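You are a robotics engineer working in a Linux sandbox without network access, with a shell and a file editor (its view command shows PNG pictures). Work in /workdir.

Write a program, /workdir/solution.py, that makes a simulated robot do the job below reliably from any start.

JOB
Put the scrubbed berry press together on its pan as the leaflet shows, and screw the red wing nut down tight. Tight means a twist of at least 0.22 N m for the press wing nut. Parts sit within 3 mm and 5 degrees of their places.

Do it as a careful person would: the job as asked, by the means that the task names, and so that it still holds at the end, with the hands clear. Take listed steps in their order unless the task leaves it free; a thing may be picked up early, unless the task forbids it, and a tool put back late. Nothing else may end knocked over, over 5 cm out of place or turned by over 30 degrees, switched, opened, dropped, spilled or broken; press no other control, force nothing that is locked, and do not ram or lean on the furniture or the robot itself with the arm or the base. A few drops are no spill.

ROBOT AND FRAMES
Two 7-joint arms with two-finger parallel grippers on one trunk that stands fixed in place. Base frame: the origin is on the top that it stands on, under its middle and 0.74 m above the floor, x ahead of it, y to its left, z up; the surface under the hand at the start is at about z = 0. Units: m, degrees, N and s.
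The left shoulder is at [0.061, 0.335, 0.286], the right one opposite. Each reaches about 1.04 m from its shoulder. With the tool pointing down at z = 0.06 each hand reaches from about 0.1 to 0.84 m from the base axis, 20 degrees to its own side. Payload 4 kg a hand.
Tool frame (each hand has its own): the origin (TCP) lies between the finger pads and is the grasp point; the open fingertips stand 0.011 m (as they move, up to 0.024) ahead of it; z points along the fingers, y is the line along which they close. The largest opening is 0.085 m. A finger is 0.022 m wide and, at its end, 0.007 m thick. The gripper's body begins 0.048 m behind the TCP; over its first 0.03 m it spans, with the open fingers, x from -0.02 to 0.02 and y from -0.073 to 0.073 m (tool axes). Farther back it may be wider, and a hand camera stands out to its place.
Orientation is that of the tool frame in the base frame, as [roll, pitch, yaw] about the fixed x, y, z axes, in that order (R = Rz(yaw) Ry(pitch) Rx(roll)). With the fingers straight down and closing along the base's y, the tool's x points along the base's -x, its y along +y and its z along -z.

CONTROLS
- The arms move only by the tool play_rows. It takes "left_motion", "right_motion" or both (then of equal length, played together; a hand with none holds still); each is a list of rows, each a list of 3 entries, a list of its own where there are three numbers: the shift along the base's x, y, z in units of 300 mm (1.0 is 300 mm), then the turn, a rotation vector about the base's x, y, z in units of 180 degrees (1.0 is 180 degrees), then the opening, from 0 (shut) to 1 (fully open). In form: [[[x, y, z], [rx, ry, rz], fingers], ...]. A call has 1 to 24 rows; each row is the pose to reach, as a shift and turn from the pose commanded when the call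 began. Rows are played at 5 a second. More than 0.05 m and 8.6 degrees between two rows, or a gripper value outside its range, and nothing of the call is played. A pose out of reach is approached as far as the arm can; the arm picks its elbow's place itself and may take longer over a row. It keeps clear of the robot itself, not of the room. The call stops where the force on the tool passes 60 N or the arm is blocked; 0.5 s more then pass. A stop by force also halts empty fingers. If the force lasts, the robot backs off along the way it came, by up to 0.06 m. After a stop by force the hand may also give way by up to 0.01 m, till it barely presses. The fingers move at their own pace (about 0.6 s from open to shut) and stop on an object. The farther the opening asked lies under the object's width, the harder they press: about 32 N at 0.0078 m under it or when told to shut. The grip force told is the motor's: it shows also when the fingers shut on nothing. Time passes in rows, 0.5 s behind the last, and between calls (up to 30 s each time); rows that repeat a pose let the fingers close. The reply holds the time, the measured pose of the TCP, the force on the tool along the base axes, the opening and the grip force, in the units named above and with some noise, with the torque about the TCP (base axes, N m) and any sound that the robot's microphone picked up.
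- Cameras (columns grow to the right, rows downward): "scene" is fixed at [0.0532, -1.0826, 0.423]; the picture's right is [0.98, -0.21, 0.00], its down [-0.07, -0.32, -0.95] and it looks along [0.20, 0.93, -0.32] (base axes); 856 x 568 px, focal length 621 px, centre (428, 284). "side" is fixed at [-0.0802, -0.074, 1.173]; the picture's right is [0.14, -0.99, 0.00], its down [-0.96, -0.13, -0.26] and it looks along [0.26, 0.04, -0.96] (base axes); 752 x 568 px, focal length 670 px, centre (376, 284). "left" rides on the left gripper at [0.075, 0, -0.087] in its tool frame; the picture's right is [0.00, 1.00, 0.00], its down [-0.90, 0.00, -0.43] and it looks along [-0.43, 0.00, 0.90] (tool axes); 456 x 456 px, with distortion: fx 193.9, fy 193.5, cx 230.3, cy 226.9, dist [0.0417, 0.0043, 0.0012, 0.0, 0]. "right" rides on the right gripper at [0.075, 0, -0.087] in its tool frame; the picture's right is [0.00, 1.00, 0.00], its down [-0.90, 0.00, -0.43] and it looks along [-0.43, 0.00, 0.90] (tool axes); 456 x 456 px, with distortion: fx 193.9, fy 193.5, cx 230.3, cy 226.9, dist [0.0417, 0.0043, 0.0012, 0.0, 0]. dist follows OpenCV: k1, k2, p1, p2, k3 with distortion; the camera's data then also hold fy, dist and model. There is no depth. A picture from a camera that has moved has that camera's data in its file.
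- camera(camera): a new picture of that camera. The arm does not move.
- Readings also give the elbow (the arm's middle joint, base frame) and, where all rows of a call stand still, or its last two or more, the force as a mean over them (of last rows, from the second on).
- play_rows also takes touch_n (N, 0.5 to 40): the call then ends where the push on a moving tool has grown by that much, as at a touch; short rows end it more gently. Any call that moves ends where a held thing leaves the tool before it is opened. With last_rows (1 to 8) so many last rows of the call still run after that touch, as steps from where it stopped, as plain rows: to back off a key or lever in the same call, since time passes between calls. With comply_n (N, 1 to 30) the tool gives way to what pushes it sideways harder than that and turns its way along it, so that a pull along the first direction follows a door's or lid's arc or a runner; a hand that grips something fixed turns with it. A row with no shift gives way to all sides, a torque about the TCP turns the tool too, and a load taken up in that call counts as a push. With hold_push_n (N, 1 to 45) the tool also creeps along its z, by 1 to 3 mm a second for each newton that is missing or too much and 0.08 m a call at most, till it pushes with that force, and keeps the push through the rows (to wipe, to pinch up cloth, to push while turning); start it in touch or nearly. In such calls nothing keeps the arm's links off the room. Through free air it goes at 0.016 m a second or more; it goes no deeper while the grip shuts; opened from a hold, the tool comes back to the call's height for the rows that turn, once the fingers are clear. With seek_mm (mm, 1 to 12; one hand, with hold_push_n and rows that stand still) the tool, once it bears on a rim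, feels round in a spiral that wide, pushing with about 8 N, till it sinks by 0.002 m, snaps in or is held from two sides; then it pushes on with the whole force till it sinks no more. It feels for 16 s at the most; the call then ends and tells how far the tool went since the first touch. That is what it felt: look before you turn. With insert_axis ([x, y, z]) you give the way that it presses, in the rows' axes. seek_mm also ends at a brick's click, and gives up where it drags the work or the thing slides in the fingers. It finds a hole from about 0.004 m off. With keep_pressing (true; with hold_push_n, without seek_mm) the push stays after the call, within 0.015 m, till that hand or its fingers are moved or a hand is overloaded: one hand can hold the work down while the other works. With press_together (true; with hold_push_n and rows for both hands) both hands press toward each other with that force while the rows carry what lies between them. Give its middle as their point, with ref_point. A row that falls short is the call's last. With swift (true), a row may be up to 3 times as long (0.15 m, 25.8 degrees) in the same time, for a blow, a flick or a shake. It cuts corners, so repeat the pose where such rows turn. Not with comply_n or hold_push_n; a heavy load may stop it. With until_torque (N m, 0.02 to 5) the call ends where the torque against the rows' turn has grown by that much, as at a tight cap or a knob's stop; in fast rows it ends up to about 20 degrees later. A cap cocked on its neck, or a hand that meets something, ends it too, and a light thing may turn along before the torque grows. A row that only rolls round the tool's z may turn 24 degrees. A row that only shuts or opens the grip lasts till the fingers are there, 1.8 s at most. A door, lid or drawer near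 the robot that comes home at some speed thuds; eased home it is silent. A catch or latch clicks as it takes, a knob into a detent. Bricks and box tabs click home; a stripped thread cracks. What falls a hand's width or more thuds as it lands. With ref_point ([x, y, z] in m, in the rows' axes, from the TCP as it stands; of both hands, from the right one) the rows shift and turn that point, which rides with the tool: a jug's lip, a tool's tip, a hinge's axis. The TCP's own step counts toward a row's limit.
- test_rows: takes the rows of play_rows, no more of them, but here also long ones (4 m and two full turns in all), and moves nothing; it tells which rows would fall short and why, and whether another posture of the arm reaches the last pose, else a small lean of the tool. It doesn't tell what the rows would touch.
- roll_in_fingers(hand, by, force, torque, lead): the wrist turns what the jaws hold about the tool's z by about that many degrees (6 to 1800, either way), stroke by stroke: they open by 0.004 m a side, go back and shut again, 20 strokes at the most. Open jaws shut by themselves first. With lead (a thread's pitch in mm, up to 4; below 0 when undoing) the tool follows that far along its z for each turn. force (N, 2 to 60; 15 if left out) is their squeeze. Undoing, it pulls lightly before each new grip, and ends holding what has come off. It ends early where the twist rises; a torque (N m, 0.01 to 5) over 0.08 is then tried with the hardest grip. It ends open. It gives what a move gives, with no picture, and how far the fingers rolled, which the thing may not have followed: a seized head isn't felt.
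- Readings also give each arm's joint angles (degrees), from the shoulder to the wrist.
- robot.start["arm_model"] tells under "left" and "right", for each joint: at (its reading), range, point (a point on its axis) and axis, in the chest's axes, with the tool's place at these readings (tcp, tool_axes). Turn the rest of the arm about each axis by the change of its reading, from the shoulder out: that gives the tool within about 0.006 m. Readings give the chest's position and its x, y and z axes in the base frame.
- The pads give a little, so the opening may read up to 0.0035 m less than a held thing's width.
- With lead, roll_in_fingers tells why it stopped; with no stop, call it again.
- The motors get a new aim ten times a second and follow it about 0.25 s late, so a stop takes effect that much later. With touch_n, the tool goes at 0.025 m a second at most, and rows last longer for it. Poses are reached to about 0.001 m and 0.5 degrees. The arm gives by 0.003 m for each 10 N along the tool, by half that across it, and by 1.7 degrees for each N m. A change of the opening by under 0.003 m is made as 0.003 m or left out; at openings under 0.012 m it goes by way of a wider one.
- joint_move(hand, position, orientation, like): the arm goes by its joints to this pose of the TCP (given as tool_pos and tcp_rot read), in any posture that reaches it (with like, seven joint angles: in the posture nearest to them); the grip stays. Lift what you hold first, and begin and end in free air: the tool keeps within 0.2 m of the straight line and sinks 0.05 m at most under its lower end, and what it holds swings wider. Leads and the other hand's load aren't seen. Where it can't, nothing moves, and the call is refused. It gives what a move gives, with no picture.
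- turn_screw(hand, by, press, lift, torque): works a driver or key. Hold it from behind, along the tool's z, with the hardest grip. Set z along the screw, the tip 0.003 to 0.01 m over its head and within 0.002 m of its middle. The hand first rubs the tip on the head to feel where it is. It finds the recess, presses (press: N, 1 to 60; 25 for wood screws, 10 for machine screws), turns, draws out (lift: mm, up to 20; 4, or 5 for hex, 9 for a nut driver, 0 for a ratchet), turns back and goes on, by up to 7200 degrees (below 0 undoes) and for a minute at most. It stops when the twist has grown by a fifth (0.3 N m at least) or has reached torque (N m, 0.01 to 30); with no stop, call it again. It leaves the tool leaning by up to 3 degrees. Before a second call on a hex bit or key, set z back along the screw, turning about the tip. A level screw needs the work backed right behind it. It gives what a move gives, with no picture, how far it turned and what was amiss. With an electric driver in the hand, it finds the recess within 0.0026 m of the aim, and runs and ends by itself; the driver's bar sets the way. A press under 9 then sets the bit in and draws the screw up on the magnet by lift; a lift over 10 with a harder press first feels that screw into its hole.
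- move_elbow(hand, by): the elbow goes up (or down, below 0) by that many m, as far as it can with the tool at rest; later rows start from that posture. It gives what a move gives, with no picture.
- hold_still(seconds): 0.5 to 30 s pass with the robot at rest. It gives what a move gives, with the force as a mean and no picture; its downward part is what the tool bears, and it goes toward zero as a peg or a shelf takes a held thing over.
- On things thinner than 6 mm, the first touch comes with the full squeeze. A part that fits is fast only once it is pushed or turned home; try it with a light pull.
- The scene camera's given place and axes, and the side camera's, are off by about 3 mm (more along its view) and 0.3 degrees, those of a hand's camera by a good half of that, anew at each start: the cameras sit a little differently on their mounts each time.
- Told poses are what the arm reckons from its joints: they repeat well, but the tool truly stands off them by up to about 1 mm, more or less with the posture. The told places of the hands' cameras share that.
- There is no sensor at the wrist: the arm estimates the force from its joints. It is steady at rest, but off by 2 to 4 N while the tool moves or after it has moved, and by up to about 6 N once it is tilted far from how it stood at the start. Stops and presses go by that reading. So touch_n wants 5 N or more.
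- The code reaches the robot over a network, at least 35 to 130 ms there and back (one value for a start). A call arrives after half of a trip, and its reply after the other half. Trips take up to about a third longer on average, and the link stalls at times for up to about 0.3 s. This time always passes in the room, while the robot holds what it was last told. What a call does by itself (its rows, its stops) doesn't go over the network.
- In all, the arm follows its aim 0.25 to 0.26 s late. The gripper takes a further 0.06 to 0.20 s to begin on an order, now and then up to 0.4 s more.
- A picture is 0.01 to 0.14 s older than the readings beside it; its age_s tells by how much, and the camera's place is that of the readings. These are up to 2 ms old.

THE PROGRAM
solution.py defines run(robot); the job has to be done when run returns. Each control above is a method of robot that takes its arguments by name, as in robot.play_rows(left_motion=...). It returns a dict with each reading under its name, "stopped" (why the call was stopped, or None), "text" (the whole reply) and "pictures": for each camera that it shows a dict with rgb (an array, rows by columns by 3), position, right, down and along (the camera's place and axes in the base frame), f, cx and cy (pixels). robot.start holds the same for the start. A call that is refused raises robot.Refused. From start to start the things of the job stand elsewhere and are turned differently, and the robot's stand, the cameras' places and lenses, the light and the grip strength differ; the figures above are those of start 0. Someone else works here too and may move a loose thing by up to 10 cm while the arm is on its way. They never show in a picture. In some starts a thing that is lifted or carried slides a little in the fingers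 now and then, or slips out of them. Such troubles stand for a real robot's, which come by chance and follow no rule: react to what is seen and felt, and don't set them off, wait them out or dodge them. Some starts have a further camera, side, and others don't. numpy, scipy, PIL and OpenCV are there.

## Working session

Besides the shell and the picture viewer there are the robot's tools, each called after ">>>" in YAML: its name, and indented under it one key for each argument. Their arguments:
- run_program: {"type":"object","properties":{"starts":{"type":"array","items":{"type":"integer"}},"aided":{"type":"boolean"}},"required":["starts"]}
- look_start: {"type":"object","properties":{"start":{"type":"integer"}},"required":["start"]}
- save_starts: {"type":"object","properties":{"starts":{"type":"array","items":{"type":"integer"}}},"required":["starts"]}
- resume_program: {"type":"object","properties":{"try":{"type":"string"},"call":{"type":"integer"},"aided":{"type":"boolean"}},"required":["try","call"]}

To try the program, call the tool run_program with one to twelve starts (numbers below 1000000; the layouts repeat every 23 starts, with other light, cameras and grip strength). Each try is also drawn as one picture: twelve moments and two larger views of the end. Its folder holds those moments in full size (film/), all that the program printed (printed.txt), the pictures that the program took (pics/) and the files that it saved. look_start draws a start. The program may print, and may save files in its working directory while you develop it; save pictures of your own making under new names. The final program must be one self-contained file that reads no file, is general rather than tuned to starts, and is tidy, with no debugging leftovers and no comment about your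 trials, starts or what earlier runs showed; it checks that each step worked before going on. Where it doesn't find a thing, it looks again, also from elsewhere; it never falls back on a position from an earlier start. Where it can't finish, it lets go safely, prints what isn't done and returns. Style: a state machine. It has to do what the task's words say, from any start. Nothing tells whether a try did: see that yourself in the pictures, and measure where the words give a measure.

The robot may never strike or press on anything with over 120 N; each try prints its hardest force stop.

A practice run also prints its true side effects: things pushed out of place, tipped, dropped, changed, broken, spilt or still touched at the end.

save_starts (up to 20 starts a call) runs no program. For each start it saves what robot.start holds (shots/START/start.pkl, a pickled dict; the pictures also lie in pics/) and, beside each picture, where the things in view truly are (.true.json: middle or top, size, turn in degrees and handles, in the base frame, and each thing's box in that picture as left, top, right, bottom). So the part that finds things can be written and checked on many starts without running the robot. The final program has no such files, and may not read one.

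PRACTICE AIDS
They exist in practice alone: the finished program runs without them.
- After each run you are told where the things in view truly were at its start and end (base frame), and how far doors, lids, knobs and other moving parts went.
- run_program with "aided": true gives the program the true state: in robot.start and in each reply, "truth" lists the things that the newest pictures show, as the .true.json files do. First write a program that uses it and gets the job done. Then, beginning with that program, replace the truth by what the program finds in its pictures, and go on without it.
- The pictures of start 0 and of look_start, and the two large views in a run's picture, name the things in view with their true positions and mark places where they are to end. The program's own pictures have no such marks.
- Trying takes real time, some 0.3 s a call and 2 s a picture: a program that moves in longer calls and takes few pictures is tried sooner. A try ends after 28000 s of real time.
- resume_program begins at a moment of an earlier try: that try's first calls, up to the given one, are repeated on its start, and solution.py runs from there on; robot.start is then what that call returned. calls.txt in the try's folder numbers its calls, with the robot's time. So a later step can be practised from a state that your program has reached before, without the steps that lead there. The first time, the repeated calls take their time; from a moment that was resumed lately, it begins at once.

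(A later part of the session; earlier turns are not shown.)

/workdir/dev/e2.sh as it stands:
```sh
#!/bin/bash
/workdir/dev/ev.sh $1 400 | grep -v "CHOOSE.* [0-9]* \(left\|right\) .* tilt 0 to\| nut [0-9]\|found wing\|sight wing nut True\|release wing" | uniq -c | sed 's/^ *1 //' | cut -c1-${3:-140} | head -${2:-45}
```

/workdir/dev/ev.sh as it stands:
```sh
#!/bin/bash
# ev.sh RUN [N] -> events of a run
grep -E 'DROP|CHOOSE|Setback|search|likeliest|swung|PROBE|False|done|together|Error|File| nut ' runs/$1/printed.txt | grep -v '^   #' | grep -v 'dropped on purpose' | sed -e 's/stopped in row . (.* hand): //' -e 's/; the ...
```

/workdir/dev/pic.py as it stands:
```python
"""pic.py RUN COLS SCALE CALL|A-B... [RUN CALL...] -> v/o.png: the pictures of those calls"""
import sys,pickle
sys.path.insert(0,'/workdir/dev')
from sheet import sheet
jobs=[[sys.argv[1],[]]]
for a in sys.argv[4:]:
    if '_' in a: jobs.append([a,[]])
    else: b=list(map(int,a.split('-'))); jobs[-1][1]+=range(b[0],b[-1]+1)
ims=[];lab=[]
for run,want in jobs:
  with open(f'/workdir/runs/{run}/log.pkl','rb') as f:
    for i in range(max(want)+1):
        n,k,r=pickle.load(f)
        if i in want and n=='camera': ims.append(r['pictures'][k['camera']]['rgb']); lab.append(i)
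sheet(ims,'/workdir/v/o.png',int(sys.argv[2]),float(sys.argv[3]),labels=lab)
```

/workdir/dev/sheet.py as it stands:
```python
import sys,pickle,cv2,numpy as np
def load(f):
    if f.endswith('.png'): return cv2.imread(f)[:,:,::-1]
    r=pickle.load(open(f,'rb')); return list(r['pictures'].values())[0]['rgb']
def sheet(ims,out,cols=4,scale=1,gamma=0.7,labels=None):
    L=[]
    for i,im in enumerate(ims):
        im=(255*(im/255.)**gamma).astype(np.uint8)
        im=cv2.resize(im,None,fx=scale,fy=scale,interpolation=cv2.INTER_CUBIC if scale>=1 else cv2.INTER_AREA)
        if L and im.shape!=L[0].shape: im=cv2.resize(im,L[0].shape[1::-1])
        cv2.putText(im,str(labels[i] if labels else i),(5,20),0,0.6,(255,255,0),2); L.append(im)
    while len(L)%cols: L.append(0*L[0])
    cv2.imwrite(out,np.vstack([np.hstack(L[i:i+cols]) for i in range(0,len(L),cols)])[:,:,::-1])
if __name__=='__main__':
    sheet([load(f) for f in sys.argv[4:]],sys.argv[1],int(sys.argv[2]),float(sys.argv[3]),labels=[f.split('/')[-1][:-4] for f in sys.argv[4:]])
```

```bash
cd /workdir && for s in 46 53 55 50; do echo == $s; dev/e2.sh 028_start$s 48 130; done
```

```text
== 46
Setback in grasp: the held thing left the tool
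@151 likeliest [(0.86, 472, 0), (0.25, 474, 0)]
@151 search spacer [419.1, -310.5, 11.0] tilt 0 err [-0.9, -0.5, 0.0] tilt 0
@244 DROP 0.1 [1.3, 1.0, 0.0, 0.0, 1.1, -1.2] racked 8
@255 likeliest [(0.57, 336, 89), (0.5, 445, 90), (0.46, 363, 91), (0.45, 434, 82), (0.44, 586, 26)]
@255 search stave [313.4, 159.8, 19.7] tilt 89
Setback in check: the stave is not seen in its place
@317 likeliest [(0.92, 493, 90), (0.84, 392, 90), (0.84, 391, 90), (0.83, 417, 90), (0.82, 415, 89)]
@317 search stave [260.8, -184.0, 68.3] tilt 90 err [-0.2, -0.0, 0.3] tilt 90
@328 DROP 0.1 [0.7, 3.3, -0.0, -1.3, 3.5, -0.2] racked 5
@339 likeliest [(0.84, 458, 110), (0.84, 458, 109), (0.27, 380, 7), (0.25, 230, 1), (0.23, 415, 8)]
@339 search stave [208.6, 22.9, 20.0] tilt 109 err [-0.4, -0.1, -1.0] tilt 110
@339 CHOOSE stave ASIDE left grip 22 course 0.0 tilt 109 to tilt 90 cost 0.9 [212.1, 67.5]
Setback in grasp: the held thing left the tool
@364 likeliest [(0.87, 422, 106), (0.73, 499, 105), (0.71, 498, 105), (0.51, 424, 110), (0.19, 417, 1)]
@364 search stave [206.3, 4.6, 16.2] tilt 106 err [0.3, -0.4, -0.8] tilt 105
@364 CHOOSE stave ASIDE left grip 26 course 0.0 tilt 106 to tilt 90 cost 1.4 [210.3, 50.2]
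@378 swung [0.4, 0.0, -0.7, -0.0, -0.4, -0.0] sup 0.81 tilt 90.3 err [0.0, -0.3, -0.6] tilt 90
@382 swung [-0.5, 0.0, 0.7, 0.0, 0.4, -0.0] sup 0.83 tilt 89.6 err [-0.3, -0.1, -1.6] tilt 90
@500 CHOOSE stave ASIDE left grip 24 course 0.0 tilt 90 to tilt 90 cost 0.7 [452.6, 234.4]
@515 swung [-0.3, -0.0, 1.0, -0.0, 0.5, -0.0] sup 0.81 tilt 89.6 err [-0.0, -0.3, -0.6] tilt 90
@518 swung [-0.4, 0.0, 0.2, -0.0, -0.3, -0.0] sup 0.78 tilt 90.2 err [-0.7, -0.5, -1.3] tilt 90
@527 CHOOSE stave ASIDE left grip 23 course 0.0 tilt 90 to tilt 90 cost 0.9 [531.8, 314.3]
@541 swung [-0.3, -0.0, 0.3, -0.0, 0.2, -0.0] sup 0.84 tilt 90.2 err [0.1, -0.7, -0.7] tilt 90
@543 swung [-0.2, 0.0, 0.9, -0.0, -0.4, -0.0] sup 0.84 tilt 89.9 err [0.4, -0.4, -1.5] tilt 90
@551 CHOOSE stave ASIDE left grip 23 course 0.0 tilt 90 to tilt 90 cost 0.5 [515.9, 276.0]
@564 swung [-0.4, 0.0, 1.0, 0.0, -0.3, 0.0] sup 0.84 tilt 89.6 err [0.4, -0.8, -1.3] tilt 90
@567 swung [-0.2, -0.0, 0.6, -0.0, -0.3, 0.0] sup 0.85 tilt 89.8 err [0.0, 0.2, -1.3] tilt 90
@576 CHOOSE stave ASIDE right grip 7 course 0.0 tilt 90 to tilt 0 cost 0.8 [435.8, 156.4]
@593 swung [-0.4, 0.0, 2.1, -0.0, 0.6, 0.0] sup 0.84 tilt 0.5 err [-1.0, -0.2, -1.3] tilt 0
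@595 swung [-1.5, 0.0, 0.1, -0.0, -0.9, 0.0] sup 0.89 tilt 0.9 err [-1.2, 0.0, -3.1] tilt 1
@633 sight stave False [0.15, 41.0] [0.0, 0.0] err [3.4, 7.3, -11.4] tilt 20
Setback in check: the stave is not seen in its place
@644 likeliest [(0.72, 418, 93), (0.72, 417, 93), (0.64, 419, 92), (0.62, 458, 105), (0.59, 409, 100)]
@644 search stave [291.4, -65.2, 78.4] tilt 93 err [0.4, -0.2, -0.6] tilt 88
@644 CHOOSE stave ASIDE right grip 6 course 0.0 tilt 93 to tilt 0 cost 1.1 [332.8, -88.3]
@659 swung [13.8, -0.0, 16.3, -0.0, 13.1, 0.0] sup 0.65 tilt 13.0 err [-8.4, 1.1, -21.6] tilt 149
@661 swung [30.7, -0.0, 10.5, -0.0, 19.0, -0.0] sup 0.67 tilt 19.0 err [2.2, 0.2, -11.4] tilt 162
@691 PROBE 0.1692
@698 PROBE 0.1675
@705 PROBE 0.1664
@712 PROBE 0.1679
@719 PROBE 0.1661
@726 PROBE 0.1647
@733 PROBE 0.1632
@739 PROBE 0.1618
Setback in insert: the stave did not go home
Setback in carry: no way to the seat of the stave
== 53
@127 sight spacer False [0.01, 95.0] [0.0, 0.0]
Setback in approach: the spacer is not where it was
@137 likeliest [(0.86, 454, 0), (0.02, 473, 0)]
@137 search spacer [168.6, 159.1, 11.0] tilt 0 err [-1.4, 0.1, 0.0] tilt 0
@304 DROP 0.04 [-0.5, 4.2, -0.0, 2.7, -0.7, -0.5] racked 5
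@315 likeliest [(0.86, 373, 90), (0.28, 352, 8), (0.27, 334, 1), (0.26, 371, 0), (0.2, 328, 8)]
@315 search stave [447.4, -1.1, 5.0] tilt 90 err [0.4, -0.1, 0.0] tilt 90
@325 DROP 0.03 [1.3, 3.7, 0.0, -1.3, -0.9, 1.1] racked 4
@336 likeliest [(0.65, 453, 14), (0.65, 450, 14), (0.63, 461, 12), (0.25, 438, 7), (0.21, 376, 7)]
@336 search stave [387.9, 124.8, 57.6] tilt 14 err [-0.1, -0.2, -0.4] tilt 14
@336 CHOOSE stave 9 right grip 1 course 0.0 tilt 14 to tilt 0 cost 0.6 [386.2, 136.4]
@350 swung [-0.6, 0.0, 0.6, -0.0, -0.4, -0.0] sup 0.82 tilt 0.4 err [-1.1, 0.3, -1.6] tilt 1
@352 swung [-0.1, -0.0, -0.0, 0.0, -0.0, 0.0] sup 0.82 tilt 0.3 err [-0.6, -0.6, -0.7] tilt 1
@413 CHOOSE stave 12 right grip 1 course 0.0 tilt 7 to tilt 0 cost 0.7 [438.5, 73.3]
@427 swung [-26.7, 0.0, 6.2, -0.0, -19.5, -0.0] sup 0.65 tilt 19.6 err [-12.0, 0.2, -0.5] tilt 0
@431 swung [0.6, 0.0, -0.1, 0.0, -0.0, 0.0] sup 0.8 tilt 0.2 err [-9.4, 0.4, -4.4] tilt 19
@436 swung [1.4, 0.0, -0.3, 0.0, 0.8, 0.0] sup 0.81 tilt 1.2 err [-9.2, -0.6, -3.7] tilt 19
@436 PROBE 0.1694
@443 swung [1.9, 0.0, -0.3, 0.0, 1.3, 0.0] sup 0.8 tilt 1.2 err [-7.8, -0.6, -3.2] tilt 18
@443 PROBE 0.1697
@450 swung [1.8, -0.0, -0.1, 0.0, 1.4, 0.0] sup 0.8 tilt 1.9 err [-7.7, -1.0, -3.6] tilt 17
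@450 PROBE 0.1694
@457 swung [1.2, -0.0, 0.0, 0.0, 1.0, 0.0] sup 0.81 tilt 0.8 err [-6.8, -0.1, -3.3] tilt 15
@457 PROBE 0.1699
@464 swung [1.5, -0.0, -0.1, 0.0, 1.1, 0.0] sup 0.8 tilt 1.6 err [-7.1, -0.7, -3.4] tilt 15
@464 PROBE 0.1698
@471 swung [-0.1, -0.0, 0.4, 0.0, 0.4, 0.0] sup 0.79 tilt 0.4 err [-7.0, -0.7, -3.2] tilt 13
@471 PROBE 0.1704
@478 swung [0.4, -0.0, 0.2, -0.0, 0.4, 0.0] sup 0.77 tilt 0.5 err [-6.6, -0.5, -3.2] tilt 13
@478 PROBE 0.1706
@485 swung [-0.5, -0.0, 0.4, 0.0, 0.1, -0.0] sup 0.78 tilt 0.3 err [-6.9, -0.7, -3.7] tilt 11
@485 PROBE 0.1705
@494 swung [0.9, -0.0, -0.2, -0.0, 0.5, 0.0] sup 0.73 tilt 0.4 err [-6.2, 0.5, -4.0] tilt 11
Setback in insert: the stave did not go home
@498 swung [1.8, 0.0, -1.0, 0.0, 1.1, 0.0] sup 0.78 tilt 1.0 err [-5.7, -0.6, -3.4] tilt 11
@502 swung [0.9, 0.0, -0.4, -0.0, 0.5, -0.0] sup 0.74 tilt 0.6 err [-4.7, -0.6, -2.7] tilt 10
@508 swung [1.4, 0.0, -0.1, 0.0, 0.6, 0.0] sup 0.77 tilt 0.7 err [-4.0, -0.4, -27.4] tilt 9
@513 CHOOSE stave ASIDE right grip 25 course 0.006 tilt 90 to tilt 90 cost 1.1 [400.2, 4.5]
@527 swung [-0.2, 0.0, -0.6, -0.0, 0.8, 0.0] sup 0.79 tilt 90.9 err [-0.5, 0.2, 0.3] tilt 90
@529 swung [-0.3, -0.0, 0.9, -0.0, -0.4, -0.0] sup 0.85 tilt 89.5 err [-0.2, 0.8, -0.2] tilt 89
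@539 CHOOSE stave ASIDE right grip 6 course 0.0 tilt 90 to tilt 0 cost 0.9 [196.5, 286.1]
@555 swung [-0.8, 0.0, 0.7, 0.0, -0.2, -0.0] sup 0.67 tilt 0.3 err [0.5, -0.6, -1.1] tilt 0
@559 swung [-0.2, -0.0, 0.2, -0.0, -0.1, 0.0] sup 0.55 tilt 0.4 err [0.2, 0.2, -1.2] tilt 0
@593 PROBE 0.186
@600 PROBE 0.1861
@606 PROBE 0.1857
@613 PROBE 0.1863
@618 PROBE 0.1858
== 55
@87 PROBE 0.2145
@93 PROBE 0.2146
@366 DROP 0.1 [0.8, -0.6, -0.0, -0.4, -2.9, 0.6] racked 3
@377 likeliest [(0.76, 419, 90), (0.76, 418, 90), (0.76, 416, 90), (0.76, 414, 90), (0.76, 404, 90)]
@377 search stave [245.9, 62.0, 26.6] tilt 90 err [-0.1, 0.0, -0.4] tilt 90
@377 CHOOSE stave ASIDE right grip 26 course 0.0 tilt 90 to tilt 90 cost 1.3 [270.8, 102.5]
@392 swung [0.2, -0.0, -0.6, -0.0, -0.2, 0.0] sup 0.83 tilt 90.1 err [0.5, -0.8, -1.7] tilt 90
@394 swung [-0.5, 0.0, 0.6, -0.0, 0.6, 0.0] sup 0.85 tilt 89.5 err [-0.1, -1.7, -1.0] tilt 90
@414 DROP 0.04 [-0.0, 0.8, -0.0, 0.2, 2.0, 2.1] racked 2
@425 likeliest [(0.72, 408, 7), (0.54, 365, 1), (0.54, 364, 0), (0.5, 438, 18), (0.48, 438, 23)]
@425 search stave [161.7, 126.7, 53.2] tilt 8 err [-0.3, -0.3, -0.8] tilt 7
@451 CHOOSE stave 12 right grip 0 course 0.0 tilt 8 to tilt 0 cost 0.6 [168.0, 128.0]
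@464 swung [-15.6, 0.0, -4.9, -0.0, -12.8, -0.0] sup 0.77 tilt 12.9 err [-4.7, 0.5, 3.3] tilt 0
@466 swung [2.8, 0.0, 0.7, 0.0, 1.3, 0.0] sup 0.83 tilt 1.5 err [-2.2, -0.3, 3.9] tilt 10
@472 swung [-4.5, 0.0, -3.8, -0.0, -4.5, -0.0] sup 0.74 tilt 4.6 err [-3.6, -0.2, 7.3] tilt 9
@472 PROBE 0.1682
@479 swung [2.3, -0.0, 0.7, 0.0, 2.7, 0.0] sup 0.8 tilt 3.5 err [-0.7, 0.1, -5.9] tilt 10
@479 PROBE 0.1614
@484 swung [1.6, 0.0, 0.9, 0.0, 1.9, 0.0] sup 0.69 tilt 2.1 err [-0.0, 0.2, -2.8] tilt 9
@484 PROBE 0.1585
@492 swung [-6.7, 0.0, -4.6, -0.0, -3.4, -0.0] sup 0.73 tilt 3.4 err [-4.8, 0.4, 0.1] tilt 6
@492 PROBE 0.1596
@499 swung [3.3, -0.0, 0.4, 0.0, 2.0, 0.0] sup 0.85 tilt 1.8 err [-3.2, -0.2, 0.4] tilt 9
@499 PROBE 0.1633
@506 swung [-0.4, 0.0, -0.0, -0.0, -0.2, -0.0] sup 0.82 tilt 0.5 err [-3.0, 0.2, 0.3] tilt 7
@506 PROBE 0.1645
@513 swung [4.0, -0.0, 0.8, 0.0, 2.8, 0.0] sup 0.85 tilt 3.0 err [-1.4, 0.4, 1.0] tilt 7
@513 PROBE 0.159
@520 swung [-0.7, -0.0, -0.1, -0.0, -0.5, -0.0] sup 0.85 tilt 0.7 err [-1.5, -0.3, 0.7] tilt 4
@520 PROBE 0.1629
@531 CHOOSE stave ASIDE right grip 7 course 0.0 tilt 90 to tilt 0 cost 0.9 [517.2, -516.3]
@549 swung [0.8, 0.0, 0.1, -0.0, 0.3, 0.0] sup 0.58 tilt 0.4 err [1.4, 0.2, -1.2] tilt 1
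@553 swung [-1.4, 0.0, -1.4, 0.0, -1.3, -0.0] sup 0.5 tilt 1.4 err [0.8, 0.7, -1.2] tilt 1
Setback in grasp: the held thing left the tool
@584 likeliest [(0.91, 434, 90), (0.83, 498, 89), (0.23, 396, 8), (0.21, 522, 0), (0.21, 394, 7)]
@584 search stave [369.1, 188.6, 5.0] tilt 90 err [1.1, -0.4, 0.0] tilt 90
@584 CHOOSE stave ASIDE right grip 6 course 0.0 tilt 90 to tilt 0 cost 1.3 [336.7, 223.4]
@600 swung [4.5, 0.0, 4.7, -0.0, 4.2, 0.0] sup 0.78 tilt 4.2 err [1.5, 0.6, -1.8] tilt 4
@602 swung [24.0, 0.0, 16.4, -0.0, 17.6, -0.0] sup 0.71 tilt 17.5 err [15.3, 4.2, 1.4] tilt 1
@607 swung [-0.1, 0.0, 0.1, 0.0, -0.0, -0.0] sup 0.48 tilt 0.3 err [17.2, 5.0, -3.8] tilt 22
@607 PROBE 0.117
@614 swung [-0.1, -0.0, 0.0, -0.0, -0.3, 0.0] sup 0.53 tilt 0.4 err [19.1, 5.9, -5.9] tilt 26
@614 PROBE 0.1151
Setback in grasp: the stave is not between the fingers
@646 likeliest [(0.7, 520, 33), (0.54, 559, 38), (0.51, 593, 39), (0.49, 544, 32), (0.41, 464, 89)]
@646 search stave [278.0, 162.2, 57.0] tilt 33 err [1.0, 0.2, -1.0] tilt 32
@646 CHOOSE stave 13 left grip 0 course 0.0 tilt 33 to tilt 0 cost 0.7 [253.5, 154.8]
@663 swung [0.7, 0.0, 0.7, -0.0, 0.5, -0.0] sup 0.71 tilt 0.6 err [-0.3, 0.5, -1.1] tilt 0
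== 50
@209 DROP 0.06 [-4.0, 1.9, -0.0, 2.5, 0.3, 0.9] racked 8
@227 likeliest [(0.87, 516, 102), (0.86, 516, 102), (0.85, 473, 102), (0.24, 570, 0), (0.2, 402, 0)]
@227 search stave [470.4, 233.2, 17.8] tilt 102 err [-0.6, 0.2, -0.2] tilt 101
@227 CHOOSE stave ASIDE left grip 26 course 0.0 tilt 102 to tilt 90 cost 1.4 [463.0, 279.1]
@244 swung [-0.0, -0.0, -0.3, 0.0, 0.6, 0.0] sup 0.79 tilt 89.4 err [0.5, 0.1, 0.2] tilt 90
@248 swung [-0.0, -0.0, -0.0, 0.0, 0.6, 0.0] sup 0.82 tilt 89.6 err [0.5, 0.0, 1.2] tilt 91
@348 DROP 0.1 [-1.4, -1.0, -0.0, -0.3, 0.9, 1.5] racked 4
@359 likeliest [(0.8, 444, 104), (0.71, 407, 89), (0.64, 444, 104), (0.21, 399, 8), (0.19, 430, 8)]
@359 search stave [447.3, 428.3, 16.2] tilt 104 err [-0.7, 0.3, 0.2] tilt 104
@359 CHOOSE stave ASIDE left grip 22 course 0.0 tilt 104 to tilt 90 cost 0.7 [421.2, 390.3]
@373 swung [-0.4, -0.0, 0.2, -0.0, -0.6, -0.0] sup 0.84 tilt 90.7 err [-0.6, -1.7, -1.8] tilt 91
@376 swung [0.0, 0.0, -0.0, 0.0, -0.0, -0.0] sup 0.8 tilt 90.0 err [-0.3, -0.9, -2.0] tilt 90
@465 CHOOSE stave ASIDE left grip 22 course 0.0 tilt 90 to tilt 90 cost 0.6 [326.4, -144.5]
@470 sight stave False [0.03, 119.0] [0.0, 0.0]
Setback in approach: the stave is not where it was
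@481 likeliest [(0.85, 406, 90), (0.8, 406, 90), (0.77, 438, 91), (0.14, 495, 0), (0.11, 400, 90)]
@481 search stave [234.8, -211.4, 5.0] tilt 90 err [-0.2, -0.4, 0.0] tilt 90
@481 CHOOSE stave ASIDE left grip 23 course 0.0 tilt 90 to tilt 90 cost 0.6 [259.1, -170.6]
@494 swung [-0.6, 0.0, 1.5, 0.0, -0.1, 0.0] sup 0.85 tilt 89.9 err [-0.7, -1.1, -1.9] tilt 90
@498 swung [0.1, 0.0, 0.0, 0.0, -0.0, 0.0] sup 0.83 tilt 89.9 err [-0.2, -1.5, -1.6] tilt 90
@507 CHOOSE stave ASIDE left grip 6 course 0.0 tilt 90 to tilt 0 cost 1.3 [445.5, -22.2]
@522 swung [-0.6, -0.0, 0.9, -0.0, 0.0, 0.0] sup 0.86 tilt 0.1 err [-0.5, 1.0, -2.4] tilt 1
@524 swung [-0.7, -0.0, 0.6, 0.0, -0.1, -0.0] sup 0.82 tilt 0.1 err [-0.4, 0.2, -2.4] tilt 1
@561 CHOOSE stave ASIDE left grip 23 course 0.0 tilt 90 to tilt 90 cost 0.8 [434.8, 535.4]
@575 swung [0.2, -0.0, -2.0, -0.0, 1.6, 0.0] sup 0.81 tilt 91.7 err [-0.3, 0.6, 0.6] tilt 90
@579 swung [-0.0, -0.0, -0.5, 0.0, 0.3, 0.0] sup 0.81 tilt 90.5 err [0.5, 0.3, 0.4] tilt 88
@589 CHOOSE stave ASIDE left grip 22 course 0.0 tilt 90 to tilt 90 cost 0.6 [554.0, 574.5]
@603 swung [-0.3, 0.0, 1.2, -0.0, 0.4, -0.0] sup 0.83 tilt 89.6 err [-0.5, -0.7, -0.6] tilt 90
@607 swung [0.0, -0.0, -0.1, -0.0, -0.2, -0.0] sup 0.8 tilt 90.5 err [-0.7, -0.9, -0.9] tilt 91
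@615 CHOOSE stave ASIDE left grip 24 course 0.0 tilt 90 to tilt 90 cost 0.5 [434.7, 535.0]
@630 swung [-0.7, 0.0, 1.2, 0.0, 0.5, -0.0] sup 0.82 tilt 89.4 err [-0.1, 1.1, -1.2] tilt 90
@632 swung [-0.2, 0.0, 0.1, 0.0, -0.8, -0.0] sup 0.79 tilt 90.9 err [-1.2, 1.5, -1.6] tilt 91
@642 CHOOSE stave ASIDE left grip 24 course 0.0 tilt 90 to tilt 90 cost 0.5 [158.1, -107.3]
@655 swung [-1.3, -0.0, 1.3, -0.0, 0.4, -0.0] sup 0.8 tilt 89.7 err [-0.1, -0.9, -0.6] tilt 90
@657 swung [-0.5, 0.0, 0.4, 0.0, -0.4, 0.0] sup 0.8 tilt 90.1 err [-0.7, -1.6, -2.1] tilt 90
@665 CHOOSE stave ASIDE left grip 6 course 0.0 tilt 90 to tilt 0 cost 0.7 [279.9, -225.4]
@680 swung [-0.7, 0.0, 1.0, -0.0, 0.2, 0.0] sup 0.86 tilt 0.2 err [-0.0, 0.6, -2.8] tilt 0
@684 swung [-0.6, -0.0, 0.6, 0.0, -0.2, -0.0] sup 0.8 tilt 0.1 err [-0.9, 0.0, -3.3] tilt 0
@730 DROP hoop held high 0.0145 blind True
@738 swung sagged True 5.1 err [-0.6, -0.3, -0.2] tilt 5
@742 swung sagged True 4.9 err [-0.2, -0.0, -0.5] tilt 5
@752 likeliest [(0.75, 348, 7), (0.75, 340, 7), (0.74, 338, 7), (0.68, 326, 6), (0.64, 344, 3)]
Setback in check: the hoop is not seen in its place
@762 likeliest [(0.8, 1493, 8), (0.77, 1482, 7), (0.57, 1457, 0), (0.56, 1543, 1), (0.56, 1513, 4)]
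@762 likeliest [(0.8, 1493, 8), (0.61, 1527, 6), (0.59, 1513, 9), (0.58, 1528, 7), (0.56, 1553, 2)]
@762 search hoop [315.9, 176.6, 162.7] tilt 8 err [-0.1, 0.6, -0.3] tilt 8
@762 CHOOSE hoop 14 right grip 0 course 0.0 tilt 8 to tilt 0 cost 0.8 [315.9, 179.5]
@778 swung [0.5, 0.0, 0.7, -0.0, 0.4, -0.0] sup 0.76 tilt 0.4 err [0.7, -0.3, -0.9] tilt 0
```

```bash
cd /workdir && python3 dev/pic.py 028_start49 4 0.85 328-337 028_start52 276-284 028_start56 326-334
```

```text
(no output)
```

View /workdir/v/o.png

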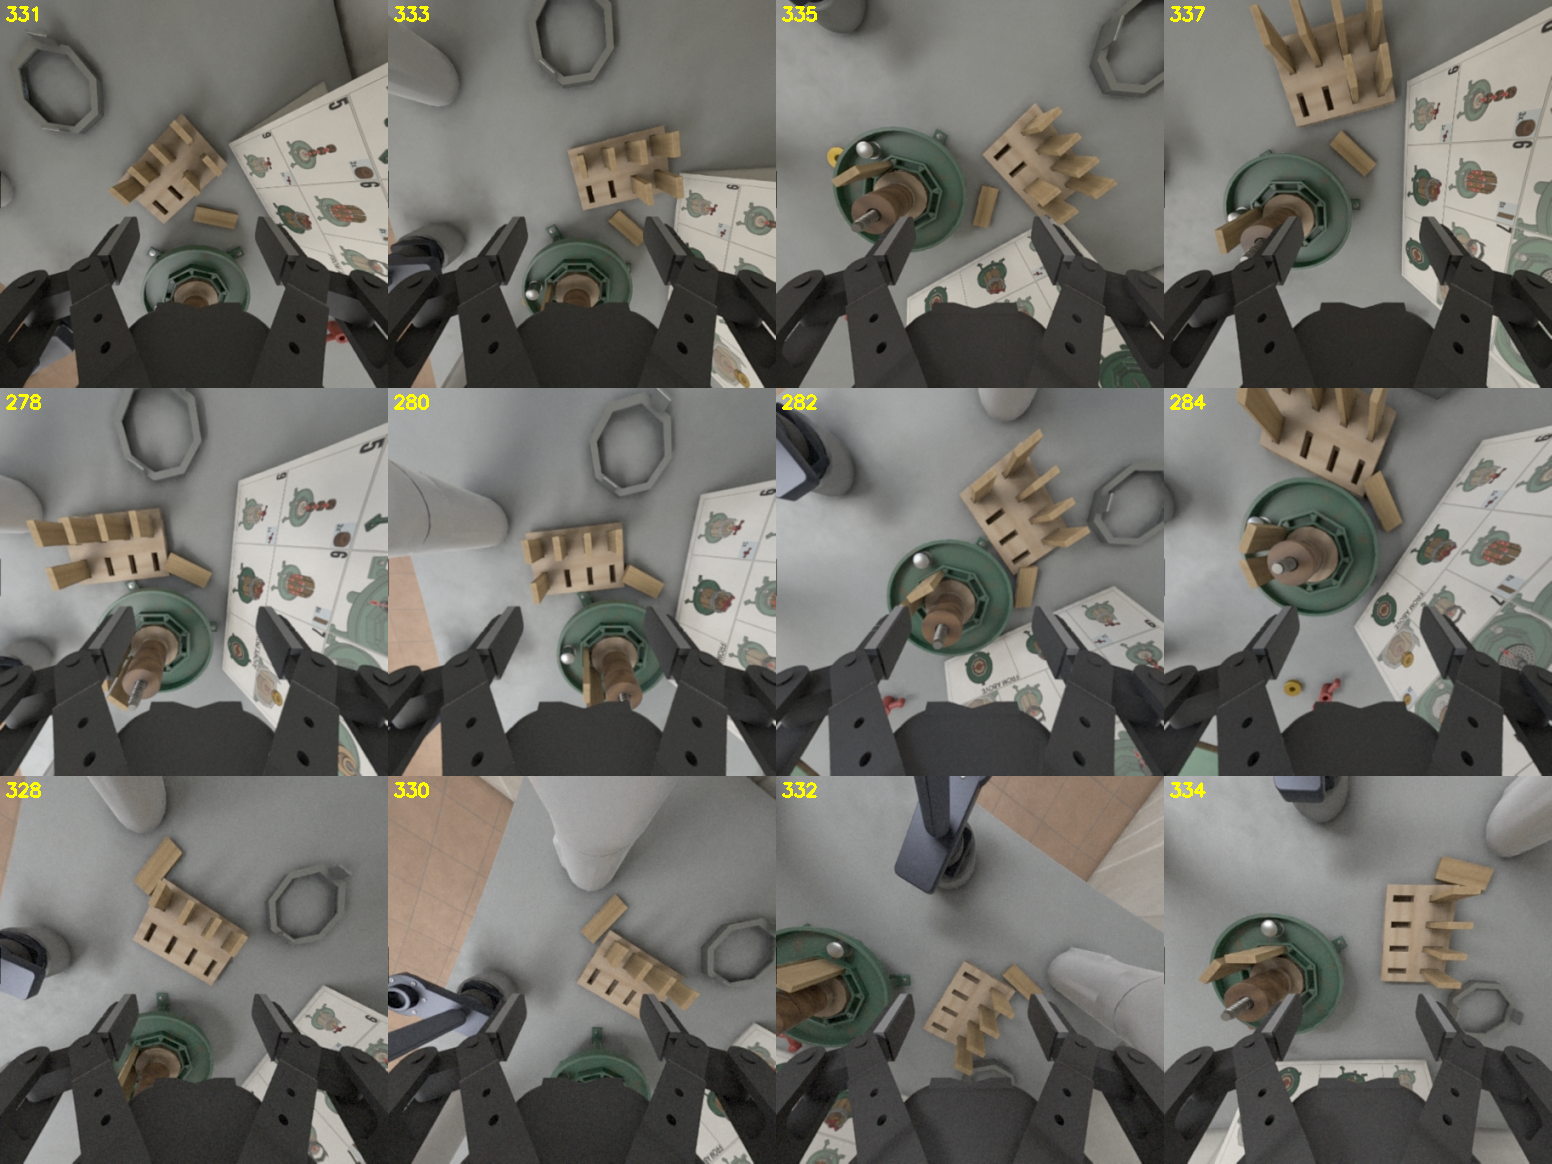

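```bash
cd /workdir
for r in runs/01[7-9]_* runs/02[0-8]_*; do [ -f $r/printed.txt ] && awk -v r=${r#runs/} '/CHOOSE/{k=$0; sub(/.*CHOOSE /,"",k); sub(/ course [0-9.]*/,"",k); sub(/ cost.*/,"",k); n=0} / swung \[/{n++; s=$0; gsub(/[][,]/," ",s); split(s,a," "); if(n<=2 && (a[7]>2.5||a[7]<-2.5 || ($NF>3 && $NF<85) || ($NF>95 && $NF<177))) print r, a[1], n, k, "| sw", a[7], "sup", a[10], "tilt", a[12], "true", $NF}' $r/printed.txt; done | cut -c1-150 | head -70; cat runs/01[7-9]_*/printed.txt runs/02[0-8]_*/printed.txt | grep -c " swung \["
```

```text
022_start22 @81 1 strainer ASIDE right grip 8 tilt 96 to tilt 96 | sw -0.5 sup 0.6 tilt 96.5 true 96
022_start5 @184 1 strainer ASIDE left grip 12 tilt 96 to tilt 96 | sw -9.9 sup 0.45 tilt 86.5 true 93
022_start5 @187 2 strainer ASIDE left grip 12 tilt 96 to tilt 96 | sw 0.1 sup 0.45 tilt 96.0 true 102
025_start12 @88 1 wing nut ASIDE right grip 10 tilt 90 to tilt 30 | sw 0.5 sup 0.79 tilt 30.1 true 30.1
025_start12 @91 2 wing nut ASIDE right grip 10 tilt 90 to tilt 30 | sw 0.0 sup 0.81 tilt 29.9 true 29.9
025_start12 @146 1 wing nut ASIDE right grip 10 tilt 90 to tilt 30 | sw -0.1 sup 0.79 tilt 30.2 true 30.2
025_start12 @150 2 wing nut ASIDE right grip 10 tilt 90 to tilt 30 | sw 0.1 sup 0.78 tilt 30.0 true 30.0
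025_start12 @203 1 wing nut ASIDE right grip 10 tilt 90 to tilt 30 | sw -0.1 sup 0.78 tilt 30.1 true 30.1
025_start12 @205 2 wing nut ASIDE right grip 10 tilt 90 to tilt 30 | sw -0.0 sup 0.8 tilt 29.8 true 29.8
025_start12 @259 1 wing nut ASIDE right grip 10 tilt 90 to tilt 30 | sw -0.0 sup 0.78 tilt 30.0 true 30.0
025_start12 @262 2 wing nut ASIDE right grip 10 tilt 90 to tilt 30 | sw 0.2 sup 0.77 tilt 30.1 true 30.1
025_start19 @102 1 wing nut ASIDE right grip 11 tilt 90 to tilt 30 | sw 0.1 sup 0.75 tilt 30.2 true 30.2
025_start19 @105 2 wing nut ASIDE right grip 11 tilt 90 to tilt 30 | sw 0.6 sup 0.75 tilt 29.9 true 29.9
025_start19 @161 1 wing nut ASIDE left grip 11 tilt 90 to tilt 30 | sw -0.2 sup 0.73 tilt 29.9 true 29.9
025_start19 @165 2 wing nut ASIDE left grip 11 tilt 90 to tilt 30 | sw 0.7 sup 0.77 tilt 29.9 true 29.9
025_start19 @220 1 wing nut ASIDE right grip 15 tilt 90 to tilt 30 | sw 0.5 sup 0.72 tilt 30.2 true 30.2
025_start19 @224 2 wing nut ASIDE right grip 15 tilt 90 to tilt 30 | sw 0.3 sup 0.72 tilt 30.0 true 30.0
025_start19 @276 1 wing nut ASIDE right grip 10 tilt 90 to tilt 30 | sw 0.2 sup 0.8 tilt 30.0 true 30.0
025_start19 @278 2 wing nut ASIDE right grip 10 tilt 90 to tilt 30 | sw 0.5 sup 0.8 tilt 30.0 true 30.0
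025_start35 @72 1 wing nut ASIDE right grip 10 tilt 90 to tilt 30 | sw 0.7 sup 0.75 tilt 30.1 true 30.1
025_start35 @76 2 wing nut ASIDE right grip 10 tilt 90 to tilt 30 | sw -0.4 sup 0.81 tilt 29.9 true 29.9
025_start6 @72 1 wing nut ASIDE right grip 15 tilt 90 to tilt 30 | sw 0.7 sup 0.66 tilt 29.8 true 29.8
025_start6 @76 2 wing nut ASIDE right grip 15 tilt 90 to tilt 30 | sw -0.7 sup 0.69 tilt 29.8 true 29.8
025_start8 @143 1 wing nut ASIDE right grip 11 tilt 90 to tilt 30 | sw -0.7 sup 0.8 tilt 30.2 true 30.2
025_start8 @146 2 wing nut ASIDE right grip 11 tilt 90 to tilt 30 | sw 0.4 sup 0.8 tilt 30.0 true 30.0
026_start37 @617 1 wing nut ASIDE left grip 21 tilt 90 to tilt 90 | sw 13.4 sup 0.09 tilt 90.7 true 90.7
028_start46 @659 1 stave ASIDE right grip 6 tilt 93 to tilt 0 | sw 13.1 sup 0.65 tilt 13.0 true 149
028_start46 @661 2 stave ASIDE right grip 6 tilt 93 to tilt 0 | sw 19.0 sup 0.67 tilt 19.0 true 162
028_start51 @497 1 stave 11 right grip 3 tilt 49 to tilt 0 | sw -1.7 sup 0.58 tilt 1.6 true 4
028_start51 @571 2 stave ASIDE right grip 9 tilt 90 to tilt 0 | sw -2.9 sup 0.62 tilt 2.9 true 2
028_start53 @427 1 stave 12 right grip 1 tilt 7 to tilt 0 | sw -19.5 sup 0.65 tilt 19.6 true 0
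028_start53 @431 2 stave 12 right grip 1 tilt 7 to tilt 0 | sw -0.0 sup 0.8 tilt 0.2 true 19
028_start53 @994 1 stave ASIDE left grip 23 tilt 105 to tilt 90 | sw 2.9 sup 0.83 tilt 92.9 true 93
028_start54 @499 2 stave ASIDE left grip 19 tilt 35 to tilt 90 | sw -7.2 sup 0.76 tilt 82.6 true 93
028_start55 @464 1 stave 12 right grip 0 tilt 8 to tilt 0 | sw -12.8 sup 0.77 tilt 12.9 true 0
028_start55 @466 2 stave 12 right grip 0 tilt 8 to tilt 0 | sw 1.3 sup 0.83 tilt 1.5 true 10
028_start55 @600 1 stave ASIDE right grip 6 tilt 90 to tilt 0 | sw 4.2 sup 0.78 tilt 4.2 true 4
028_start55 @602 2 stave ASIDE right grip 6 tilt 90 to tilt 0 | sw 17.6 sup 0.71 tilt 17.5 true 1
028_start55 @667 2 stave 13 left grip 0 tilt 33 to tilt 0 | sw -18.0 sup 0.72 tilt 18.0 true 1
028_start56 @249 1 stave ASIDE right grip 19 tilt 36 to tilt 90 | sw 17.4 sup 0.82 tilt 107.4 true 92
028_start56 @251 2 stave ASIDE right grip 19 tilt 36 to tilt 90 | sw -0.1 sup 0.8 tilt 90.0 true 74
253
```

```bash
cd /workdir; ls; wc -l src/*; cat build.sh
```

```text
__pycache__
build.sh
dev
pics
runs
shots
solution.py
src
start0
v
    93 src/a_head.py
   120 src/b_kin.py
   121 src/c_shapes.py
   253 src/d_view.py
   173 src/e_parts.py
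   324 src/f_find.py
   190 src/g_arm.py
   178 src/h_world.py
   669 src/j_job.py
  2121 total
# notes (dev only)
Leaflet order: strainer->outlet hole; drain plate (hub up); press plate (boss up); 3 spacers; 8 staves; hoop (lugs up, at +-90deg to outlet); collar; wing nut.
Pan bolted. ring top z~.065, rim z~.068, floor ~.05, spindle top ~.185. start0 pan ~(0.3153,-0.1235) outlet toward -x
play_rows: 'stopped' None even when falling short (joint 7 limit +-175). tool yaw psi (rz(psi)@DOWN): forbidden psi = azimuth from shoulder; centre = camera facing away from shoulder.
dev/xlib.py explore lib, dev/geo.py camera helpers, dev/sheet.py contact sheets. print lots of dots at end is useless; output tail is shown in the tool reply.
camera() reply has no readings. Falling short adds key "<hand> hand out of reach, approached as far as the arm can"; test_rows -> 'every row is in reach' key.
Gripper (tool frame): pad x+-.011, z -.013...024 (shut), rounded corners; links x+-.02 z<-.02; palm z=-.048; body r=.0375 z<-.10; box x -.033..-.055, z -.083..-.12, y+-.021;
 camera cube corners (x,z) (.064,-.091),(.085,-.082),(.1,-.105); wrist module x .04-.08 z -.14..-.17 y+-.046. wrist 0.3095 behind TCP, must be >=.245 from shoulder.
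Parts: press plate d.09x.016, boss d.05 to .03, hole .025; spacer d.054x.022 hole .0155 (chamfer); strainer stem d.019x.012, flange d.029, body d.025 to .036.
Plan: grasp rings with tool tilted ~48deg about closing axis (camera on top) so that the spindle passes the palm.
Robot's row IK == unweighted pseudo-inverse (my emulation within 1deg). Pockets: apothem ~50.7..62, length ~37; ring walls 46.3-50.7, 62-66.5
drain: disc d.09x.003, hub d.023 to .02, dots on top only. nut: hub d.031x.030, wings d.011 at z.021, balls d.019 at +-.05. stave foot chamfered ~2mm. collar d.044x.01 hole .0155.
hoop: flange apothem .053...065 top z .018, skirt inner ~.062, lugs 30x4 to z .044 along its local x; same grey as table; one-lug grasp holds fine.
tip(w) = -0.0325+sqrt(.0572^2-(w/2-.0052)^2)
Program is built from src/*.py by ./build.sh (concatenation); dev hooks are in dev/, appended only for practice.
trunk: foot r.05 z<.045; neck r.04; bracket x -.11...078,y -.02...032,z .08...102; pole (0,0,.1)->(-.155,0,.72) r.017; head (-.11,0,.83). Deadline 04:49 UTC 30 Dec
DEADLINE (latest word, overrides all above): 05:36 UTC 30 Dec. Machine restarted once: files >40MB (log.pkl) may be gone
Run 023 (aided, x8 = forced asides): 7/8; start 2 failed (strainer toppled)
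CORRECTION run 023: 4/8 (nut is NOT in the reply list: always read printed.txt); 35,19,0 = nut slipped and not found
Run 024 (x9: nut drops; lying nut via candidates(lying=True), wing_grips lean 57; own-shoulder clearance added)
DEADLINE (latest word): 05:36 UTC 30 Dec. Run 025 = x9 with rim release
Run 025: rim release works (nut lands upright). start 0: slip in carry -> nut not found
sight_pushed added; closing line prints torque. Run 026 = aided hooked full, 37-48
Run 026: 37 (hoop cocked) and 46 (stave) failed; used starts up to 48
026 findings: (a) KNOB grips let the nut swing down & hit the bench (layout 14 needs a narrow rod grip) (b) hoop slid 13mm+droop 5deg -> cocked, check missed it (c) stave wedges edgewise ~20deg in slot; blurry starts 37,42,46 have low supports
free_spots now both sides of the pan -> layout 14 nut OK (rod grip aside)
added sagged/cocked (hoop), polished + slot-tolerant overlap (stave), probes +-6
Run 028 (x10: 2 forced stave drops + hoop held high; 37,42,46,49-57): ok 37,42,51,54,57; stave trouble 46,49,52,53,55,56; 50 staves leaning in
028 problems: P1 no grip on lying stave in tight spots (49@337,52@284,56@334) P2 false big `swung` (53@427,55@464,56@249,55@602) P3 lay-down loops (46,50) P4 false stave found 46@255 P5 cocked hoop leaves staves leaning in (50). dev/e2.sh RUN N = short events
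#!/bin/bash
# ./build.sh            -> final program
# ./build.sh dev [file] -> with the logging hook (and an experiment that redefines run)
cd /workdir
cat src/*.py > solution.py
if [ "$1" = dev ]; then [ -n "$2" ] && cat "$2" >> solution.py; cat dev/hook.py >> solution.py; fi
python3 -m py_compile solution.py && wc -l solution.py
```

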